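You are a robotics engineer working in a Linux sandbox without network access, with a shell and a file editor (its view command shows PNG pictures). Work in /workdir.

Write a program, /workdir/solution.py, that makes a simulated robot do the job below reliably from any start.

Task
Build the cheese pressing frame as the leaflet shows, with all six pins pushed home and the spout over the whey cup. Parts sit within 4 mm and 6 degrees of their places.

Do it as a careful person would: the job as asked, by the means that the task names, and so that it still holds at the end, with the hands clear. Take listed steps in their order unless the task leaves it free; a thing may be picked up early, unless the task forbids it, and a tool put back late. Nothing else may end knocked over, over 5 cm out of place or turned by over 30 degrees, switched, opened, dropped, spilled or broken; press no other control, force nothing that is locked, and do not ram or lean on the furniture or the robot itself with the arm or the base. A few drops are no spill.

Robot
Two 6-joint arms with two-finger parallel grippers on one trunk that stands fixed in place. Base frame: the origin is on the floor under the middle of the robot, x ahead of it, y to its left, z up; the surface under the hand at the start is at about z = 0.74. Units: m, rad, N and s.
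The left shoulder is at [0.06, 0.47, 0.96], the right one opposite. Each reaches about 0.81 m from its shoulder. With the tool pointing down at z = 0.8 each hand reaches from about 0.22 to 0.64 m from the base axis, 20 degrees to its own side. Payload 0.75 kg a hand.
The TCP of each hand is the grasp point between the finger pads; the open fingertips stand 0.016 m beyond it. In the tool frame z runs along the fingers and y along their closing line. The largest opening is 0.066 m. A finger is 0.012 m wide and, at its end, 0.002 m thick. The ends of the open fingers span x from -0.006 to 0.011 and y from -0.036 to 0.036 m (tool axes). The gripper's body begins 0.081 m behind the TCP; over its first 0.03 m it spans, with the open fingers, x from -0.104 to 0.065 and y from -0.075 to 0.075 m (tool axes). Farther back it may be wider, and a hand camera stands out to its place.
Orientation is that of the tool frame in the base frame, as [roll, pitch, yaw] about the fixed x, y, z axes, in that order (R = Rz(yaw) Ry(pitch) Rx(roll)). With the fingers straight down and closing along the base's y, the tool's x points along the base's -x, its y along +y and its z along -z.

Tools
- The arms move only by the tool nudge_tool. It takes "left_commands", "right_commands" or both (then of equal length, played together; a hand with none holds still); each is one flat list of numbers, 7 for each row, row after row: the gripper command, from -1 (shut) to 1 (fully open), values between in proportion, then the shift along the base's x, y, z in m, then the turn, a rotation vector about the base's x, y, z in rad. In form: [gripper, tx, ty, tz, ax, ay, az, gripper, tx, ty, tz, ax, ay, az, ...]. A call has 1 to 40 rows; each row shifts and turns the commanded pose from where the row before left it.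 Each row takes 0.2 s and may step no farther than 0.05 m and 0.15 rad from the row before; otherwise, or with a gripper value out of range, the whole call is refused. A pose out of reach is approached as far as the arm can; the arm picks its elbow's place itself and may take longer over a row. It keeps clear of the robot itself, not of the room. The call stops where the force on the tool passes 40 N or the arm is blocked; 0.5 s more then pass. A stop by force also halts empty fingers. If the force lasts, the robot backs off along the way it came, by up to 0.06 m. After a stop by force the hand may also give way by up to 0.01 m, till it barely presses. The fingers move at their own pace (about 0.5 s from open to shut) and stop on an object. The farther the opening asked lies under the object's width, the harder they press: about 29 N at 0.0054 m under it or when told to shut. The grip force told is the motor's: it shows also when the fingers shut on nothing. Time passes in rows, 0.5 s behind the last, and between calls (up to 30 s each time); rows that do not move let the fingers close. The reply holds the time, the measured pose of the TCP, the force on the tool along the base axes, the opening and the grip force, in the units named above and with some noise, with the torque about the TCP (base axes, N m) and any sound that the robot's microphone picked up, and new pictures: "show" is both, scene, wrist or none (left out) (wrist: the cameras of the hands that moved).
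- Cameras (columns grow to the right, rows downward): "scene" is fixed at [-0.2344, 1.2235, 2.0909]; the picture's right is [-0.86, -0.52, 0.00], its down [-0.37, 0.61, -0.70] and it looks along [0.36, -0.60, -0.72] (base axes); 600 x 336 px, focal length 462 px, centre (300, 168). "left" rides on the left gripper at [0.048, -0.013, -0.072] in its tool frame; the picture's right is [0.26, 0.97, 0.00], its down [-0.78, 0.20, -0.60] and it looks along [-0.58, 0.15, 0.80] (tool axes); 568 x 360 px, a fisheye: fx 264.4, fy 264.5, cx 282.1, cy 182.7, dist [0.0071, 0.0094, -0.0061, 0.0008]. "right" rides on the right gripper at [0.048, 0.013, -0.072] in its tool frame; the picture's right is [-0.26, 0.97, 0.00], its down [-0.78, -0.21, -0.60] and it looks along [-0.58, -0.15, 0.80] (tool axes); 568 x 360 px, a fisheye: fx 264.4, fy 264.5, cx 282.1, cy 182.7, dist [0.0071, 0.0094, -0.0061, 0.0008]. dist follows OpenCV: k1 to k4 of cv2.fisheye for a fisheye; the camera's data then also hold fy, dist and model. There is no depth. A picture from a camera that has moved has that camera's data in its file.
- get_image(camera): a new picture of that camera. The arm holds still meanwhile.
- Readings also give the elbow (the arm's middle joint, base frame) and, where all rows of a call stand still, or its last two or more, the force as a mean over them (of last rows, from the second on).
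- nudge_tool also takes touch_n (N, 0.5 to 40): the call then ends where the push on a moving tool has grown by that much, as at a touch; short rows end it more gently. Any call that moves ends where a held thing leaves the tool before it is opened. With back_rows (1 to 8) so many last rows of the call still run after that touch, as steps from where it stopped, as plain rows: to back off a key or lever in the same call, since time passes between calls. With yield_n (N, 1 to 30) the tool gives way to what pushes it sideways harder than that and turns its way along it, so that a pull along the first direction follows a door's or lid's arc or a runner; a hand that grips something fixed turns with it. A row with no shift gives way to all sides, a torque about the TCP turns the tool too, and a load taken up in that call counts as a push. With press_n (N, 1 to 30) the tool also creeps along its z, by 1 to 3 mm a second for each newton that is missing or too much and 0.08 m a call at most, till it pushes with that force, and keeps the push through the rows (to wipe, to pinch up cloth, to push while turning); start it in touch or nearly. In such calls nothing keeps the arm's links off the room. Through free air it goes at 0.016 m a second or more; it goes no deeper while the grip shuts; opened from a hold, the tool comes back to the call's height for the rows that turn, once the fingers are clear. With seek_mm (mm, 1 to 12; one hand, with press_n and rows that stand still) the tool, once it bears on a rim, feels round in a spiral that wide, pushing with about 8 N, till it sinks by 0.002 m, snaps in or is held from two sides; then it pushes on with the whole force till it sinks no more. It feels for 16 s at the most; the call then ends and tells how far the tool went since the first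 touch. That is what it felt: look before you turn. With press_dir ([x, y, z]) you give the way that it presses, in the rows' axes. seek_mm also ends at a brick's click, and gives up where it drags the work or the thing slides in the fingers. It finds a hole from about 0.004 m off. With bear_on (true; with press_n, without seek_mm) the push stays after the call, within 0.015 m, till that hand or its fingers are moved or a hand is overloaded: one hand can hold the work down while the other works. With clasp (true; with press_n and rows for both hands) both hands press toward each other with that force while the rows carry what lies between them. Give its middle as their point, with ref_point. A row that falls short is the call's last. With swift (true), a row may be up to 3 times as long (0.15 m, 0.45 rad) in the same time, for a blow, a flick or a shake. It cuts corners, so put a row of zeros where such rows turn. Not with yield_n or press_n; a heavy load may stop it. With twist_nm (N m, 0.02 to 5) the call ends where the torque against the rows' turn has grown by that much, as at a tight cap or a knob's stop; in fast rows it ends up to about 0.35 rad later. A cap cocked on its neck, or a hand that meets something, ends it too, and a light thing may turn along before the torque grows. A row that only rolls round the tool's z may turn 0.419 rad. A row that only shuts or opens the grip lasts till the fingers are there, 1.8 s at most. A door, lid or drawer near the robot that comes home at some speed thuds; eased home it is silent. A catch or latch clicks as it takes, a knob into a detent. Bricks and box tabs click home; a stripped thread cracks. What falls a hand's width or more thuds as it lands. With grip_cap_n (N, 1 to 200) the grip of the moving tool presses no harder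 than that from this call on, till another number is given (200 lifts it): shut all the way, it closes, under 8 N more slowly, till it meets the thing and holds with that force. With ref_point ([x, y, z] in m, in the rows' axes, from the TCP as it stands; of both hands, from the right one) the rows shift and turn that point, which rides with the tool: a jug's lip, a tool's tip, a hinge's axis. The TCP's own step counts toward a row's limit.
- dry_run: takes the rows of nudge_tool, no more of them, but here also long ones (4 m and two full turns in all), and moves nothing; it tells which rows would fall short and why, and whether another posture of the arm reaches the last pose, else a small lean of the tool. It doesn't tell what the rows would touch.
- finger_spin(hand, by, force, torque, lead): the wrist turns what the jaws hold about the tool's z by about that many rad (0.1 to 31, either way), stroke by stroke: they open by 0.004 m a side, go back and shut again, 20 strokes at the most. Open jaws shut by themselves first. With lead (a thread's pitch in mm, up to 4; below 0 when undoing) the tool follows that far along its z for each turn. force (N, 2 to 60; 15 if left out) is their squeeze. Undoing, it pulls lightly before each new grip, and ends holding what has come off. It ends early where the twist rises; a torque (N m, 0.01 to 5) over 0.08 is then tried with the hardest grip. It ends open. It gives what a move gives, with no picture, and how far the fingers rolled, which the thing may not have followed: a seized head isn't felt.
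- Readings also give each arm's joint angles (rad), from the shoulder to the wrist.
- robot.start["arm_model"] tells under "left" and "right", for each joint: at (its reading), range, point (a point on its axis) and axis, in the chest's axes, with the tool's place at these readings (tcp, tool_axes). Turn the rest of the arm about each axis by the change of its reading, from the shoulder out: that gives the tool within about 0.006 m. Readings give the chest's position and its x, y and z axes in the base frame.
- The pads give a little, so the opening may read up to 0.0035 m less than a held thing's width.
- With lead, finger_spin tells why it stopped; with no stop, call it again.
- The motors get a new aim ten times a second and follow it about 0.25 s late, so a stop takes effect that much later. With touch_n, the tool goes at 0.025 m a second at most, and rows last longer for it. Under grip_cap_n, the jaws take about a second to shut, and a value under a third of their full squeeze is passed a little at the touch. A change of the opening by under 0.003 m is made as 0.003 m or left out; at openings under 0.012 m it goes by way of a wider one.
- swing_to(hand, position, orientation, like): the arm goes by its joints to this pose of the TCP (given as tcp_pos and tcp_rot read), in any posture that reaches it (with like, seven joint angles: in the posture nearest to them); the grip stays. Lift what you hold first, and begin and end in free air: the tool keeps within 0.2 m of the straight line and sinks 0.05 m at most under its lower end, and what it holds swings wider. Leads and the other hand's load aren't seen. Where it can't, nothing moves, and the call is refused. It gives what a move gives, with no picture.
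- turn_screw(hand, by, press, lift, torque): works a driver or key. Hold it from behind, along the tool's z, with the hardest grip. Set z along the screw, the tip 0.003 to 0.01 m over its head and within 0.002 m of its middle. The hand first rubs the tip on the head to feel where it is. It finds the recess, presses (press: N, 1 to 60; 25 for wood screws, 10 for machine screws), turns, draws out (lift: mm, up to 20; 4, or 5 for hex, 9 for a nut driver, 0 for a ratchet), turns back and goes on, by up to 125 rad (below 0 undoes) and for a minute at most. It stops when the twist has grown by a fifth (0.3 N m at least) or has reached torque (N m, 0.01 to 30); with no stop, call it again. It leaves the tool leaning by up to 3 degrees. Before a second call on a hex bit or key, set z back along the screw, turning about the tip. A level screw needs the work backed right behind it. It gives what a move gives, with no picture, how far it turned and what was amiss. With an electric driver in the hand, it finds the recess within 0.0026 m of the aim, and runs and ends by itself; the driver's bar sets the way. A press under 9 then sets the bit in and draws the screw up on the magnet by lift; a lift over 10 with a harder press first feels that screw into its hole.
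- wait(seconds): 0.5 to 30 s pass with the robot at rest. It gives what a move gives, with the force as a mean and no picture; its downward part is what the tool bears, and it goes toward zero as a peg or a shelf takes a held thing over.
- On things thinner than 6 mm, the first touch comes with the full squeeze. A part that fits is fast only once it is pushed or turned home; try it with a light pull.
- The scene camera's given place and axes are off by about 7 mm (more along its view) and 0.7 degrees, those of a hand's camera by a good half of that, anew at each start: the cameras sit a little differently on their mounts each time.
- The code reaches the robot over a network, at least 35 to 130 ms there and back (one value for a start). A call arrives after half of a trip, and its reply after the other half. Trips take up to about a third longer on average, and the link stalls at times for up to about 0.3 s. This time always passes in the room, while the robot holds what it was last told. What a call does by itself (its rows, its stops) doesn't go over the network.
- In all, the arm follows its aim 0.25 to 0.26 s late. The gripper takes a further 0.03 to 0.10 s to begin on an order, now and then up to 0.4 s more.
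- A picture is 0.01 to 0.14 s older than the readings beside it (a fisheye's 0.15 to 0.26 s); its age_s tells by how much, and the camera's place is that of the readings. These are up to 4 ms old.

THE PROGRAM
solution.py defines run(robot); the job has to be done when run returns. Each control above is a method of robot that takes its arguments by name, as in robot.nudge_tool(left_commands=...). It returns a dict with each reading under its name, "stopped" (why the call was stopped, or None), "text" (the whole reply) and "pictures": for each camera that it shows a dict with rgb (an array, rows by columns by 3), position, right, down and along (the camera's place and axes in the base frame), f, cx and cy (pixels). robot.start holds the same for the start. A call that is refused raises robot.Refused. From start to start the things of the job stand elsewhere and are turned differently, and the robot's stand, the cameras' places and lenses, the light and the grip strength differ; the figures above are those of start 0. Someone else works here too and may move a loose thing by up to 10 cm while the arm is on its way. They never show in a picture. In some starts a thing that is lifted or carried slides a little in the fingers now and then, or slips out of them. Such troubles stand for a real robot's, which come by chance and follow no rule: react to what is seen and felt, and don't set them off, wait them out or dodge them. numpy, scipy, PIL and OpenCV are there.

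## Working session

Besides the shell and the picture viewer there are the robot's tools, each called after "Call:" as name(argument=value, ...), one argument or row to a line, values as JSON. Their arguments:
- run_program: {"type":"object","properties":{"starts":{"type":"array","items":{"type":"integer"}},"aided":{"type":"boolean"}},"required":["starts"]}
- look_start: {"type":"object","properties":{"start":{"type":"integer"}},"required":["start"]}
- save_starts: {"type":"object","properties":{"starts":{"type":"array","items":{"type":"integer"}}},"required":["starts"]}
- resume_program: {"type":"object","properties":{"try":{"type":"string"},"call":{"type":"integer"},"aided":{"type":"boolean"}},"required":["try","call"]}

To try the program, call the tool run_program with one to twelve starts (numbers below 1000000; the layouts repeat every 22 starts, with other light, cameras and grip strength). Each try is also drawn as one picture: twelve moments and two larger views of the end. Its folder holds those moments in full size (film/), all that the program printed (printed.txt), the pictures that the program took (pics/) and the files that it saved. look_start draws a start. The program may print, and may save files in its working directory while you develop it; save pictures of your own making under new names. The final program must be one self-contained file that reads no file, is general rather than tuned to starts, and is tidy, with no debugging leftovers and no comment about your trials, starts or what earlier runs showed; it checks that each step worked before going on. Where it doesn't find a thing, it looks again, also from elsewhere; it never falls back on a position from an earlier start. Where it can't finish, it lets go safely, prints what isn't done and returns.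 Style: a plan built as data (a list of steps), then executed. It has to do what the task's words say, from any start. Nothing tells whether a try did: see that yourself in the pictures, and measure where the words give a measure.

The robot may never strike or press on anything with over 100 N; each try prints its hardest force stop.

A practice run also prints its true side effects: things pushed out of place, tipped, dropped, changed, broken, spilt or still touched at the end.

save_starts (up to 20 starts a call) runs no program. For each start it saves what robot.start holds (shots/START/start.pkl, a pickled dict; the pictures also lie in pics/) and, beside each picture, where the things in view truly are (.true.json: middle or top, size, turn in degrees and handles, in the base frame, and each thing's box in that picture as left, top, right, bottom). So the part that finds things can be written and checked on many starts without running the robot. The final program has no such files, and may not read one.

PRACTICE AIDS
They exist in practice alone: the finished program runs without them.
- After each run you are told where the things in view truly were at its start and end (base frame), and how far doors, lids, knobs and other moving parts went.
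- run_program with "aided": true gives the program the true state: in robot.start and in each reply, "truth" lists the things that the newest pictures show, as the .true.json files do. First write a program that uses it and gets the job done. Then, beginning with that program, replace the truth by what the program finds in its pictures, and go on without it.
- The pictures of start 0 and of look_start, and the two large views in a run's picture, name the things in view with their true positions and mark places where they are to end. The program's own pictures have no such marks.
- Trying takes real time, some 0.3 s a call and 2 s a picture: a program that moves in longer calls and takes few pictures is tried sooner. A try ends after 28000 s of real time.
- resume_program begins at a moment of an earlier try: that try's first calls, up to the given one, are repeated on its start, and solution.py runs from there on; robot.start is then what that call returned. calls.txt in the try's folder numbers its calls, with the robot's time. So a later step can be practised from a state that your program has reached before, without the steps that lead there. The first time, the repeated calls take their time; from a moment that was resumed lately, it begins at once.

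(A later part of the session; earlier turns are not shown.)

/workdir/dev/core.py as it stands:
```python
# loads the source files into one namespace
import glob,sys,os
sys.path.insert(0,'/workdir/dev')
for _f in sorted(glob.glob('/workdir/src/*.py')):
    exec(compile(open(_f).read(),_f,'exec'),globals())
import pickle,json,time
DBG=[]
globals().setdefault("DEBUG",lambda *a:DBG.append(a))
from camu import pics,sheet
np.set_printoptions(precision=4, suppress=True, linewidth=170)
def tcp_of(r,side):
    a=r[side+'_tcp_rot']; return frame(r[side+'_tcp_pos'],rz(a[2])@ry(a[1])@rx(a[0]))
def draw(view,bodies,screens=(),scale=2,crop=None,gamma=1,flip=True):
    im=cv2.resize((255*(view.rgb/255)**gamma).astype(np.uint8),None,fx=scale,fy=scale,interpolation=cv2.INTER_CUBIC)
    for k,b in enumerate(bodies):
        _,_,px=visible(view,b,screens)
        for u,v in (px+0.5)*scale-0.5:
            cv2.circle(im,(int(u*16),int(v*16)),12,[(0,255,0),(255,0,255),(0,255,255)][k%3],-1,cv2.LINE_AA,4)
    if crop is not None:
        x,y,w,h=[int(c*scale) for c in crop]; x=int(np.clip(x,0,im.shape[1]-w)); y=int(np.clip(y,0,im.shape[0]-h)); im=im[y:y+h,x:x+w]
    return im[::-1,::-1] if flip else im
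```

```bash
cd /workdir && cat src/h_finder.py; cat dev/plan0.py; cat dev/build.py; cat dev/tr.sh
```

```text
# ---------------------------------------------------------------- finding things

# Colours as warmth, greenness and lightness (logarithms; the table sets the white balance): means and spreads.
COLOURS = {
    "white": ((0.0, 0.01, 0.3), (0.14, 0.07, 0.45)), "brown": ((0.53, 0.025, -0.3), (0.24, 0.06, 0.55)),
    "pale": ((0.5, 0.1, 0.05), (0.24, 0.07, 0.3)), "cheese": ((0.4, 0.14, 0.15), (0.25, 0.1, 0.4)),
    "blue": ((-0.8, 0.0, -0.2), (0.24, 0.08, 0.42)), "yellow": ((0.88, 0.3, -0.4), (0.35, 0.14, 0.5)),
    "dark": ((-0.02, 0.01, -0.7), (0.14, 0.06, 0.35)), "red": ((0.87, -0.32, -0.25), (0.3, 0.14, 0.45)),
}
LYING = np.array([[0, 0, 1.0], [1, 0, 0], [0, 1, 0]])


def scattered(features, count):
    """Indices of rows that lie far apart."""
    chosen, apart = [], np.full(len(features), np.inf)
    for _ in range(min(count, len(features))):
        chosen.append(int(np.argmax(apart)))
        apart = np.minimum(apart, np.linalg.norm(features - features[chosen[-1]], axis=1))
    return chosen


class Kind:
    """How a kind of thing looks, and how it lies on the table."""

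    def __init__(self, name, colour, sweep, rotation=np.eye(3), count=1, coloured=lambda x, y, z: True):
        """The sweep is the range of turns on the table, in degrees, that a search has to try."""
        self.name, self.shape, self.colour, self.sweep, self.count = name, SHAPES[name], colour, sweep * DEG, count
        low, high = self.shape.skeleton.min(0), self.shape.skeleton.max(0)
        points = np.random.default_rng(0).uniform(low - 9 * MM, high + 9 * MM, (12000, 3))
        depth, painted = self.shape.distance(points), coloured(*points.T / MM)
        core, halo = points[painted & (depth < -1.2 * MM)], points[painted & (depth > 5 * MM) & (depth < 9 * MM)]
        self.core, self.halo = core[:40], halo[scattered(halo, 80)]
        turned = self.shape.skeleton @ rotation.T
        middle = (turned.min(0) + turned.max(0)) / 2
        self.resting = frame([-middle[0], -middle[1], -turned[:, 2].min()], rotation)

    def at(self, x, y, yaw):
        return frame([x, y, TABLE], rz(yaw)) @ self.resting

    def stencil(self):
        """Some of the level edges that show from above when it lies: their points and headings."""
        eye = carry(inverse(self.resting), [0.01, 0.02, 3.0])
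        points, tangents = self.shape.edges(eye)
        keep = ~self.shape.hides(eye, points + self.resting[2, :3] * 0.6 * MM)
        points, tangents = carry(self.resting, points), tangents @ self.resting[:3, :3].T
        keep &= (np.abs(tangents[:, 2]) < 0.4) & (points[:, 2] > 0.5 * MM) & (points[:, 2] < 0.07)
        points, headings = points[keep], np.arctan2(tangents[keep, 1], tangents[keep, 0])
        chosen = scattered(np.column_stack([points, 0.01 * np.cos(2 * headings), 0.01 * np.sin(2 * headings)]), 48)
        return points[chosen], headings[chosen]

    def yaws(self):
        reach = np.linalg.norm(self.stencil[0][:, :2], axis=1).max()
        count = max(1, int(self.sweep / min(0.006 / reach, 12 * DEG)))
        return (np.arange(count) / count - 0.5) * self.sweep

    def doubt(self, wide):
        """How far its pose may differ from a supposed one on the table. Pins and the peg may lie on other things."""
        height, tilt = {"pin": (6 * MM, 10 * DEG), "peg": (3 * MM, 0.5 * DEG)}.get(self.name, (0.3 * MM, 0.3 * DEG))
        return spread([wide, wide, height], [tilt, tilt, wide / MM * DEG])


KINDS = {kind.name: kind for kind in (
    Kind("base", "brown", 120, coloured=lambda x, y, z: (z < 18) & (x > -64)),
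    Kind("pin rest", "white", 180), Kind("guide bar", "brown", 180), Kind("lever", "brown", 360),
    Kind("tall post", "pale", 360, LYING), Kind("short post", "pale", 360, LYING), Kind("plunger", "white", 360, LYING),
    Kind("dish", "white", 360), Kind("mould", "cheese", 0, coloured=lambda x, y, z: (z > 34) & (np.hypot(x, y) < 18)),
    Kind("follower", "blue", 0), Kind("cup", "yellow", 0), Kind("peg", "yellow", 0), Kind("large weight", "dark", 0),
    Kind("middling weight", "dark", 0), Kind("small weight", "dark", 0),
    Kind("pin", "red", 360, count=6, coloured=lambda x, y, z: x < -2),
)}


class Overhead:
    """A view laid flat at a few levels, telling how near each cell is to an edge of each heading."""

    CELL, HEADINGS, BORDER = 3 * MM, 12, 56
    LEVELS = np.array([5, 11, 18, 27, 40, 58]) * MM

    def __init__(self, shot):
        self.shot, self.view = shot, shot.view
        centre = self.view.pose[:2, 3] + 0.3 * self.view.pose[:2, 2]
        self.xs, self.ys = (np.arange(max(c - 0.38, low), min(c + 0.38, high), self.CELL)
                            for c, low, high in zip(centre, (0.1, -0.75), (0.95, 0.8)))
        self.grid = np.stack(np.meshgrid(self.xs, self.ys, [TABLE], indexing="ij"), -1)[:, :, 0]
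        self.pixels = [self.view.project(self.grid + EZ * level) for level in self.LEVELS]
        self.nearness, self.likeness = functools.cache(self._nearness), functools.cache(self._likeness)

    def _nearness(self, level):
        view, pixels = self.view, self.pixels[level]
        along_x, along_y = np.gradient(pixels, axis=(0, 1))
        area = np.abs(along_x[..., 0] * along_y[..., 1] - along_x[..., 1] * along_y[..., 0])
        distances = view.lookup(view.chamfer().transpose(1, 2, 0), pixels)
        maps = []
        for angle in np.arange(self.HEADINGS) * np.pi / self.HEADINGS:
            tangent = np.cos(angle) * along_x + np.sin(angle) * along_y
            bins = np.rint(np.arctan2(tangent[..., :1], -tangent[..., 1:]) / np.pi * View.BINS).astype(int) % View.BINS
            width = np.maximum(0.8 * area / (np.linalg.norm(tangent, axis=-1) + 1e-9), 1.1)
            maps.append(np.exp(-0.5 * (np.take_along_axis(distances, bins, 2)[..., 0] / width) ** 2))
        maps = np.array(maps, np.float32)
        return np.pad((maps - 0.5 * maps.mean(0)) * view.shows(pixels), ((0, 0), (self.BORDER,) * 2, (self.BORDER,) * 2))

    def _likeness(self, level, colour):
        pixels = self.pixels[level]
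        return np.pad((self.shot.likeness(pixels, colour) * self.view.shows(pixels)).astype(np.float32), self.BORDER)

    def propose(self, kind, count):
        """The best few poses for a kind of thing lying on the table."""
        (points, headings), core = kind.stencil, carry(kind.resting, kind.core[:16])
        levels, core_levels = (np.abs(p[:, 2:] - self.LEVELS).argmin(1) for p in (points, core))
        rows, columns = self.grid.shape[:2]
        best, best_yaw = np.zeros((rows, columns), np.float32), np.zeros((rows, columns))
        for yaw in kind.yaws():
            cells, core_cells = (np.rint(p @ rz(yaw)[:2].T / self.CELL).astype(int) + self.BORDER for p in (points, core))
            bins = np.rint((headings + yaw) / np.pi * self.HEADINGS).astype(int) % self.HEADINGS
            edge = sum(self.nearness(level)[k, i:i + rows, j:j + columns] for level, k, (i, j) in zip(levels, bins, cells))
            fill = sum(self.likeness(level, kind.colour)[i:i + rows, j:j + columns] for level, (i, j) in zip(core_levels, core_cells))
            score = edge / len(points) * np.minimum(fill / len(core) / 0.4, 1)
            best_yaw[score > best] = yaw
            np.maximum(best, score, out=best)
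        for _ in range(count):
            i, j = np.unravel_index(np.argmax(best), best.shape)
            if best[i, j] < 0.18:
                return
            best[max(i - 3, 0):i + 4, max(j - 3, 0):j + 4] = 0
            yield kind.at(self.xs[i], self.ys[j], best_yaw[i, j])


@dataclass(eq=False)
class Candidate:
    """A thing that a picture seems to show."""
    kind: Kind
    start: np.ndarray
    found: Fit
    whole: float
    merit: float

    @property
    def pose(self):
        return nudged(self.start, self.found.step)


class Shot:
    """A picture of a hand's camera, taken at the pose that the belief holds, and what can be learned from it."""

    def __init__(self, belief, side, picture):
        self.belief, self.side, self.view = belief, side, View(picture)
        limb = belief.limbs[side]
        belief.move(side, limb.joints_at(self.view.pose))
        self.open = self.view.free.copy()
        self._mask_fingers()
        red, green, blue = np.log(self.view.smooth + 10).transpose(2, 0, 1)
        self.tones = np.dstack([red - blue, green - (red + blue) / 2, (red + green + blue) / 3])
        table = (self.beyond > 0) & (red - blue < -0.12) & (np.abs(self.tones[..., 1]) < 0.12) & (blue > 4.5)
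        self.clipped = self.view.smooth.max(2) > 247
        if table.sum() > 6000:
            limb.table_tone[2] = np.median(self.tones[table, 2])
        if (table & ~self.clipped).sum() > 6000:
            limb.table_tone[:2] = np.median(self.tones[table & ~self.clipped, :2], axis=0)
        self.tones -= (limb.table_tone - (-0.31, 0.03, 0)) * (0.6, 0.6, 1)

    def _mask_fingers(self):
        limb, view = self.belief.limbs[self.side], self.view
        view.pose = limb.mount
        grid = np.stack(np.meshgrid(np.arange(0.5, view.width, 2), np.arange(0.5, view.height, 2)), -1)
        eye = limb.mount[:3, 3]
        hidden = finger_shape(limb.gap).hides(eye, eye + 0.2 * view.rays(grid.reshape(-1, 2)), 0.6 * MM)
        hidden = cv2.resize(hidden.reshape(grid.shape[:2]).astype(np.uint8), (view.width, view.height))
        self.beyond = self.open & (1 - hidden)
        self.refresh()

    def refresh(self, thing=None):
        """Brings the view up to the belief. Only a thing in this hand can lie in front of the fingers."""
        self.view.pose = self.belief.camera(self.side)
        self.view.free = self.open if thing is not None and thing.holder == self.side else self.beyond

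    def screens(self, but=None):
        belief = self.belief
        bodies = [Body(thing.shape, belief.pose(thing)) for thing in belief.things if thing is not but and not thing.lost]
        if but is not None and but.holder == self.side:
            bodies.append(belief.hand_bodies(self.side)[0])
        return bodies + belief.hand_bodies(other_side(self.side)) + belief.table.fixtures

    def likeness(self, pixels, colour):
        """How well pixels match a colour. Overexposed ones may be paler."""
        (mean, wide), tones = np.array(COLOURS[colour]), self.view.lookup(self.tones, pixels)
        plain, pale = ((((tones - mean * fade) / wide) ** 2).sum(-1) for fade in (1, np.array([0.5, 0.7, 1])))
        return np.exp(-0.5 * np.where(self.view.lookup(self.clipped, pixels), np.minimum(plain, pale), plain))

    def well_placed(self, thing_pose, shape):
        """Whether the camera is near enough to a thing, and high enough over it, to judge what it is."""
        ray = self.view.pose[:3, 3] - carry(thing_pose, shape.ball[0])
        return np.linalg.norm(ray) < 0.46 and unit(ray)[2] > 0.72

    def _in_sight(self, points, screens, margin=0.0):
        seen, eye = self.view.shows(self.view.project(points)), self.view.pose[:3, 3]
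        for screen in screens:
            into = inverse(screen.pose)
            seen &= ~screen.shape.hides(carry(into, eye), carry(into, points), margin)
        return seen

    def colouring(self, kind, pose, screens):
        """How much of the thing is in sight, how well that has its colour, and how much the colour spills over."""
        body = Body(kind.shape, pose)
        screens = in_the_way(self.view, body, screens)
        core, halo = carry(pose, kind.core), carry(pose, kind.halo)
        seen = self._in_sight(core, screens)
        fill = self.likeness(self.view.project(core[seen]), kind.colour).mean() if seen.any() else 0.0
        whole = min(seen.mean(), self.view.shows(self.view.project(carry(pose, kind.shape.skeleton))).mean())
        beside = self._in_sight(2 * halo - self.view.pose[:3, 3], screens + [body], 3 * MM)
        spill = np.sort(self.likeness(self.view.project(halo[beside]), kind.colour))[-3:].mean() if beside.any() else 0.0
        return whole, fill, spill

    def map_table(self):
        """Notes where the picture shows the bare table."""
        table = self.belief.table
        self.refresh()
        pixels = self.view.project(table.grid)
        warmth, greenness, lightness = self.view.lookup(self.tones, pixels).transpose(2, 0, 1)
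        near = self.view.shows(pixels) & (np.linalg.norm(table.grid - self.view.pose[:3, 3], axis=2) < 0.6)
        table.seen |= near
        table.bare |= near & (warmth < -0.13) & (np.abs(greenness - 0.02) < 0.08) & (lightness > -0.4)
        for base in self.belief.of_kind("base"):
            table.place_fixtures(base.pose[:3, 3])

    def calibrate(self):
        """Finds the camera's place on the hand from the edges of the fingers."""
        belief, limb = self.belief, self.belief.limbs[self.side]
        self.view.free = self.open
        slopes = belief.tool_slopes(self.side) - belief.camera_slopes(self.side, limb.tool()[:3, 3])
        found = fit(self.view, belief.hand_bodies(self.side)[0], belief.doubt(slopes), [], belief.rng)
        if found and found.agreement > 0.6:
            belief.absorb(slopes, found.information, found.pull, spread(0.3 * MM, 0.4 * DEG))
        self._mask_fingers()

    def learn(self, thing, found):
        belief, origin = self.belief, self.belief.pose(thing)[:3, 3]
        floor = 0.05 * MM + 0.0012 * np.linalg.norm(origin - self.view.pose[:3, 3])
        belief.absorb(belief.slopes(thing) - belief.camera_slopes(self.side, origin), found.information, found.pull,
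                      spread(floor, floor / thing.shape.ball[1]))
        thing.sightings += 1

    def track(self, thing, slack=None):
        """Fits a known thing, if need be with some slack, and learns from it. True if it shows, False if it should but does not."""
        belief, pose, kind = self.belief, self.belief.pose(thing), KINDS[thing.kind]
        self.refresh(thing)
        prior = belief.doubt(belief.slopes(thing) - belief.camera_slopes(self.side, pose[:3, 3]))
        loose = not (thing.holder or thing.fitted or thing.kind == "base")
        slacks = [np.zeros((6, 6))] + ([slack] * 2 if slack is not None else [kind.doubt(4 * MM)] * loose)
        screens, fits, verdict = self.screens(thing), [], None
        for slack in slacks:
            found = fit(self.view, Body(thing.shape, pose), prior + slack, screens, belief.rng)
            if found is None or found.extent < 12:
                break
            whole, fill, _ = self.colouring(kind, nudged(pose, found.step), screens)
            surprise = found.step @ np.linalg.solve(prior + slack, found.step)
            if found.weakest > 0.3 and surprise < 40 and (fill > 0.08 or whole < 0.3 or not loose):
                fits.append((found.agreement - 0.06 * slack.any(), found, slack))
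            verdict = False if whole >= 0.8 else None
            if fits and fits[-1][0] > 0.62 or loose and verdict is None:
                break
        merit, found, slack = max(fits, key=lambda one: one[0], default=(0, None, None))
        if merit < (0.46 if thing.holder or len(slacks) > 2 else 0.54):
            return verdict
        belief.loosen(thing, slack)
        self.learn(thing, found)
        return True

    def track_all(self, slacks):
        """Fits all things, the large and sure ones first, and returns what track() says of each."""
        things = [thing for thing in self.belief.things if not thing.lost]
        things.sort(key=lambda thing: (thing.kind != "base", thing in slacks, -thing.shape.ball[1]))
        return {thing: self.track(thing, slacks.get(thing)) for thing in things}

    def candidates(self, overhead, kind):
        belief, screens = self.belief, self.screens()
        for pose in overhead.propose(kind, 2 * kind.count + 1):
            if belief.occupied(kind.name, pose):
                continue
            camera = belief.doubt(belief.camera_slopes(self.side, pose[:3, 3]))
            found = fit(self.view, Body(kind.shape, pose), camera + kind.doubt(30 * MM), screens, belief.rng,
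                        camera + kind.doubt(2.5 * MM))
            if found and found.extent > 14:
                whole, fill, spill = self.colouring(kind, nudged(pose, found.step), screens)
                merit = found.agreement - 1.5 * max(0.62 - found.weakest, 0) - max(0.45 - fill, 0) - 0.25 * max(spill - 0.4, 0) * (kind.name not in FIXED)
                yield Candidate(kind, pose, found, whole, merit)

    def discover(self, names, merit=0.66, whole=0.96):
        """Looks for missing things of these kinds and adds those that show clearly."""
        belief = self.belief
        self.refresh()
        names = [name for name in names if belief.missing(name)]
        overhead = Overhead(self) if names else None
        found = [one for name in names for one in self.candidates(overhead, KINDS[name])]
        claimed = []
        for one in sorted(found, key=lambda one: -(one.merit - 0.5) * one.found.extent):
            name = one.kind.name
            if one.merit < merit - 0.08 or not belief.missing(name) or belief.occupied(name, one.pose, claimed):
                continue
            plain = one.whole >= whole and self.well_placed(one.pose, one.kind.shape)
            if one.merit > merit and (one.whole > 0.6 if name in FIXED else plain):
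                thing = belief.add(name, one.start, one.kind.doubt(30 * MM))
                self.learn(thing, one.found)
            else:
                claimed.append(Body(one.kind.shape, one.pose))
                belief.hints.append(one)
        self.refresh()
from offl import *
def full(n):
    b,T=pickle.load(open(f'dev/bel{n}.pkl','rb')); b.table.beyond=[]; b.table.mark_edge()
    off=[(t.kind,min((middle(t.kind,t.pose)-x[1] for x in T if x[0]==t.kind),key=np.linalg.norm)) for t in b.things if any(x[0]==t.kind for x in T)]
    m=np.median([o for k,o in off],0)
    for k,c,x in T:
        if k in KINDS and b.missing(k) and all(np.linalg.norm(middle(k,t.pose)-c-m)>0.02 for t in b.of_kind(k)):
            yaw=np.radians(x['yaw']+90*(x['tilt']!=90))
            b.add(k,KINDS[k].at(*(c+m)[:2],yaw),spread(MM,DEG))
    for t in b.of_kind('pin'):
        t.pose[2,3]-=min(0,carry(t.pose,t.shape.skeleton)[:,2].min()-TABLE)
    return b
SEATS=[('short post',(0,-85,18.4),EZ,37),('tall post',(0,85,18.4),EZ,37),('pin',(-16.5,-85,40),-EX,40),('pin',(-16.5,85,40),-EX,40),('cup',(-96.7,0,1),EZ,6),('dish',(0,0,18.4),EZ,6),('mould',(0,0,22.4),EZ,16),('follower',(0,0,64.3),EZ,18),('guide bar',(0,0,133.2),EZ,80),('pin',(-10.6,-85,160.6),-EX,40),('pin',(-10.6,85,160.6),-EX,40),('plunger',(0,0,94.3),EZ,57),('lever',(0,0,187.5),EZ,26),('pin',(-10.6,85,199),-EX,40),('pin',(-9.7,0,198.3),-EX,40),('peg',(0,-150.2,193),EZ,15),('large weight',(0,-150.2,212),EZ,62),('middling weight',(0,-150.2,228),EZ,46),('small weight',(0,-150.2,244),EZ,30)]
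def tilt(g): return round(float(np.degrees(np.arccos(abs(g.tool[2,2])))))
if __name__=='__main__':
  for n in map(int,sys.argv[1:]):
    b=full(n); base=b.of_kind('base')[0]; out=[]; t0=time.time()
    for kind,at,way,depth in SEATS:
        things=[t for t in b.of_kind(kind) if not t.fitted]
        if not things: out.append(kind[:2]+'?'); continue
        seat=Berth(base.pose@frame(np.array(at)*MM),base.pose[:3,:3]@way,depth*MM,tuple(t for t in b.things if t.fitted or t is base))
        P=[Planner(b,t) for t in things]; fit_=P[0].fittings(seat)
        m=min((p.direct(fit_) for p in P),key=lambda m:m.cost)
        if m.cost>RELAY_COST+0.8:
            p=min(P,key=lambda p:min([h.cost+g.cost for s in p.picks for g,h in p.picks[s].items()],default=9)); m=min(m,p.relay(fit_),key=lambda m:m.cost)
        if m.pick is None: out.append(f"{kind[:3].upper()}:FAIL(p{sum(map(len,p.picks.values()))},f{sum(map(len,fit_.values()))})")
        else: out.append(f"{kind[:2]}{m.pick.side[0].upper()}{'>' if m.spot else ''}{m.cost:.1f}")
        m.thing.pose=seat.pose; m.thing.fitted=True
    print(n,' '.join(out),round(time.time()-t0),flush=True)
# usage: build.py final | build.py [until=NAME] [resume=RUN:CALL]
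import sys,glob,pickle,base64,os
os.chdir('/workdir')
src=''.join(open(f).read() for f in sorted(glob.glob('src/*.py')))
o=dict(a.split('=') for a in sys.argv[1:] if '=' in a)
if 'final' not in sys.argv:
    blob=start=None
    if 'resume' in o:
        r,c=o['resume'].split(':'); d=pickle.load(open(glob.glob(f'runs/{r}*/log.pkl')[0],'rb')); blob=base64.b64encode(d['ck'][int(c)]).decode()
        start={k:(v if not hasattr(v,'tolist') else v.tolist()) for k,v in d['log'][0]['start'].items() if k.startswith(('left_','right_','chest'))}
    src+=f"\nRESUME={blob!r}\nSTART={start!r}\nUNTIL={o.get('until')!r}\nKEEP_LOOKS={o.get('keep','1')=='1'}\n"+open('dev/tail.py').read()
    if 'extra' in o: src+=open(o['extra']).read()
open('solution.py','w').write(src); compile(src,'solution.py','exec')
# tr.sh RUN [from] [to] : compact trace
awk -v a=${2:-0} -v b=${3:-99999} '$1>=a && $1<=b' /workdir/runs/$1*/trace.txt | grep -v -E "^[0-9]+ +(jaws [1-9]|bring $|fit $|enter $|poke $|/bring -> )" | sed -E 's/ -> None//; s/ +/ /g; s/\[ /[/g; s/ \]/]/g' | cut -c1-170
```

```bash
cd /workdir && cat dev/par.sh dev/offl.py; cat src/a_geom.py | grep -E "^def |^[A-Z]|^class " ; time bash dev/par.sh dev/plan0.py
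```

```text
export OMP_NUM_THREADS=1 OPENBLAS_NUM_THREADS=1
(python $@ 22 23 24 25 26 27 28 29 30 31 > /tmp/o1 2>&1 &  python $@ 32 33 34 35 36 37 38 39 40 41 > /tmp/o2 2>&1; wait); cat /tmp/o1 /tmp/o2
from core import *
import re
os.chdir('/workdir')
FILES={int(re.search(r'start(\d+)',f)[1]):f for f in glob.glob('runs/009_start*/log.pkl')+glob.glob('runs/01[01]_start*/log.pkl')}
NAMES={'spouted dish':'dish','knobbed pin':'pin','press lever':'lever','forked plunger':'plunger','weight peg':'peg','middling iron weight':'middling weight','baby cheese mould':'mould','small iron weight':'small weight','large iron weight':'large weight','blue follower':'follower','whey cup':'cup'}
def load(n):
    L=pickle.load(open(FILES[n],'rb')); P=[e for e in L if e['kind']=='pic']; T={}
    for p in [L[0]['start']]+P:
        for x in p['truth']: T[(NAMES.get(x['name'],x['name']),tuple(np.round(x['centre'],2)))]=x
    return L[0]['start'],P,[(k[0],np.array(x['centre']),x) for k,x in T.items()]
def middle(kind,pose):
    p=carry(pose,SHAPES[kind].skeleton); return (p.min(0)+p.max(0))/2
The parts are known as shapes (edges and solids). Their edges are fitted to the pictures, which tells
MM = 1e-3
DEG = np.pi / 180
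EX, EY, EZ = np.eye(3)
SIDES = ("left", "right")
TABLE = 0.74
def unit(v):
def turn(vector):
def turn_of(matrix):
def turns(axis, angles):
def frame(position=(0, 0, 0), rotation=np.eye(3)):
def inverse(pose):
def carry(pose, points):
def shifted(pose, by):
def backed(tool, by):
def nudged(pose, step):
def step_to(start, goal):
def spread(shift, angle, axes=np.eye(3)):
def leverage(origin, point):
def both(rotation):
def across(axis):
def other_side(side):
def heading(vector):
def wrap(angle):
DOWN = np.diag([-1.0, 1.0, -1.0])
22 shL0.2 taL1.1 piL0.1 piL1.2 cuL0.7 diR>3.3 moR>1.7 foL0.7 guL0.0 piR1.6 piR>1.7 plL0.6 leL>3.1 piR>2.3 piR1.1 peR0.3 laR0.4 miL1.1 smR1.1 54
23 shL0.7 taL>2.9 piR0.3 piL0.1 cuL0.7 diR>3.5 moR>4.7 foL0.5 guL1.7 piR0.1 piR>1.7 plL0.4 leL>4.5 piR2.2 piR>2.5 peR0.1 laR0.2 miR1.0 smR1.0 33
24 shL0.9 taL0.0 piR0.9 piL1.3 cuL0.7 DIS:FAIL(p48,f41) moR>2.3 foR>2.4 guL0.0 piR1.7 piR>2.3 plL0.4 leL0.5 piR>3.3 piR2.2 peL0.2 laL0.2 miR1.7 smR1.7 61
25 shL0.2 taL>3.1 piR0.3 piR>1.7 cuL0.7 diR>3.8 moR1.0 foL1.2 guL0.1 piR1.0 piL>2.3 plL0.4 leL>4.8 piR>2.9 piR>3.1 peR0.1 laR0.1 miR0.9 smR0.9 44
26 shL0.2 taL0.2 piR0.1 piL0.2 cuL2.6 diR>3.1 moR0.1 foR0.5 guL1.7 piR0.2 piL0.8 plL0.4 leL>5.4 piR0.6 piR1.5 peR0.1 laR0.0 miR0.9 smR0.8 45
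27 shL0.2 taL0.0 piR0.1 piL0.3 cuL0.7 diL>3.1 moR>1.8 foL0.2 guL0.0 piL0.7 piR>2.1 plL0.4 leL>4.9 piR>2.0 piL>3.2 peR0.3 laL0.1 miR1.2 smR1.2 70
28 shL1.0 taL0.0 piR0.3 piL1.8 cuL0.7 diR>3.5 moR1.4 foL0.1 guL0.1 piR0.2 piR>2.1 plL0.4 leL>3.6 piR1.9 PIN:FAIL(p0,f38) peR0.1 laR0.1 miR0.9 smR0.9 35
29 shL0.2 taL0.2 piL0.2 piL2.3 cuL0.7 diR>3.2 moR>1.8 foL0.6 guL0.3 piR0.4 piR>1.9 plL0.5 leL1.4 piR1.8 piR>2.0 peR0.1 laR0.2 miR0.9 smR0.9 51
30 shL0.2 taL0.0 piR0.2 piL0.2 cuL0.8 diR2.3 moR0.8 foL0.5 guL0.0 piL0.6 piR>2.2 plL0.9 leL>2.1 piR1.3 piL>4.3 peR0.1 laR0.1 miR0.8 smR0.8 57
31 shL0.2 taL0.0 piR0.2 piR>2.0 cuL0.7 diL>3.1 moR>1.7 foL0.5 guL0.0 piR1.4 piL>2.3 plL0.9 leL0.1 piL>2.9 piR>3.7 peR0.4 laR0.4 miR1.2 smR1.2 50
32 shL0.2 taL>2.5 piR0.1 piR0.4 cuL0.7 diR1.5 moR0.2 foL0.1 guL0.0 piR0.4 piR1.4 plL0.4 leL0.2 piR1.5 piR>1.7 peR0.0 laR0.0 miR0.8 smR0.8 47
33 shL0.2 taL0.0 piR0.2 piR0.4 cuL0.7 diR1.5 moR0.2 foR0.7 guL0.0 piR0.6 piL1.5 plL0.4 leL0.3 piR>2.8 piL>4.2 peR0.0 laR0.0 miR1.3 smR0.9 53
34 shL0.2 taL0.0 piR0.1 piL2.2 cuL0.7 diR>2.8 moR>1.7 foL0.3 guL0.0 piR1.8 piR>2.0 plL1.3 leL0.4 piL>2.3 piL2.4 peR0.1 laR0.2 miR0.9 smR0.9 64
35 shL0.2 taL0.0 piR0.6 piR1.3 cuL0.8 diR0.9 moR0.0 foR0.1 guL1.8 piR1.2 piR>2.0 plL0.8 leL0.7 piR1.3 piL>2.2 peR0.0 laR0.0 miR1.0 smR0.8 44
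36 shL0.2 taL0.6 piR0.1 piL0.7 cuL0.7 diR>4.7 moR2.2 foL0.2 guL0.0 piR1.0 piR>2.2 plL1.1 leL>2.7 piR>2.5 piR>2.6 peR0.1 laR0.1 miR0.9 smR0.9 47
37 shL0.6 taL0.1 piR0.1 piL1.5 cuL0.7 diR>3.1 moR>1.8 foL0.6 guL0.0 piL1.9 piR>1.8 plL0.4 leL>1.7 piL>2.7 piR>3.4 peR0.3 laR0.4 miR1.1 smR1.1 55
38 shL0.2 taL0.6 piR0.4 piL0.8 cuL0.7 diL>4.0 moR>2.2 foL0.0 guL>2.6 piL0.7 piL1.7 plL0.6 leL0.8 piR>2.2 piR>2.6 peR0.7 laR2.1 miR1.6 smR1.6 39
39 shL0.2 taL0.0 piR0.1 piL0.2 cuL0.7 diR1.5 moR0.1 foR0.5 guL0.0 piR0.6 piR>2.2 plL0.8 leL0.2 piR>2.3 piR>2.8 peR0.0 laR0.0 miR0.8 smR0.8 48
40 shL0.2 taL1.2 piL0.1 piL0.8 cuL0.8 DIS:FAIL(p122,f47) moR>1.7 foL0.5 guL0.0 piR0.5 piR>1.7 plL0.4 leL0.4 piR>2.2 piL>4.3 peL0.1 laR0.2 miR0.9 smR0.9 50
41 shL0.2 taL0.8 piR0.1 piL0.4 cuL0.7 DIS:FAIL(p13,f47) moR>1.8 foL0.5 guL0.0 piR0.3 piL1.8 plL0.4 leL0.2 piR>2.1 piR>2.6 peR0.1 laR0.2 miR0.9 smR0.9 48
real	8m20.069s
user	16m13.893s
sys	0m12.224s
```

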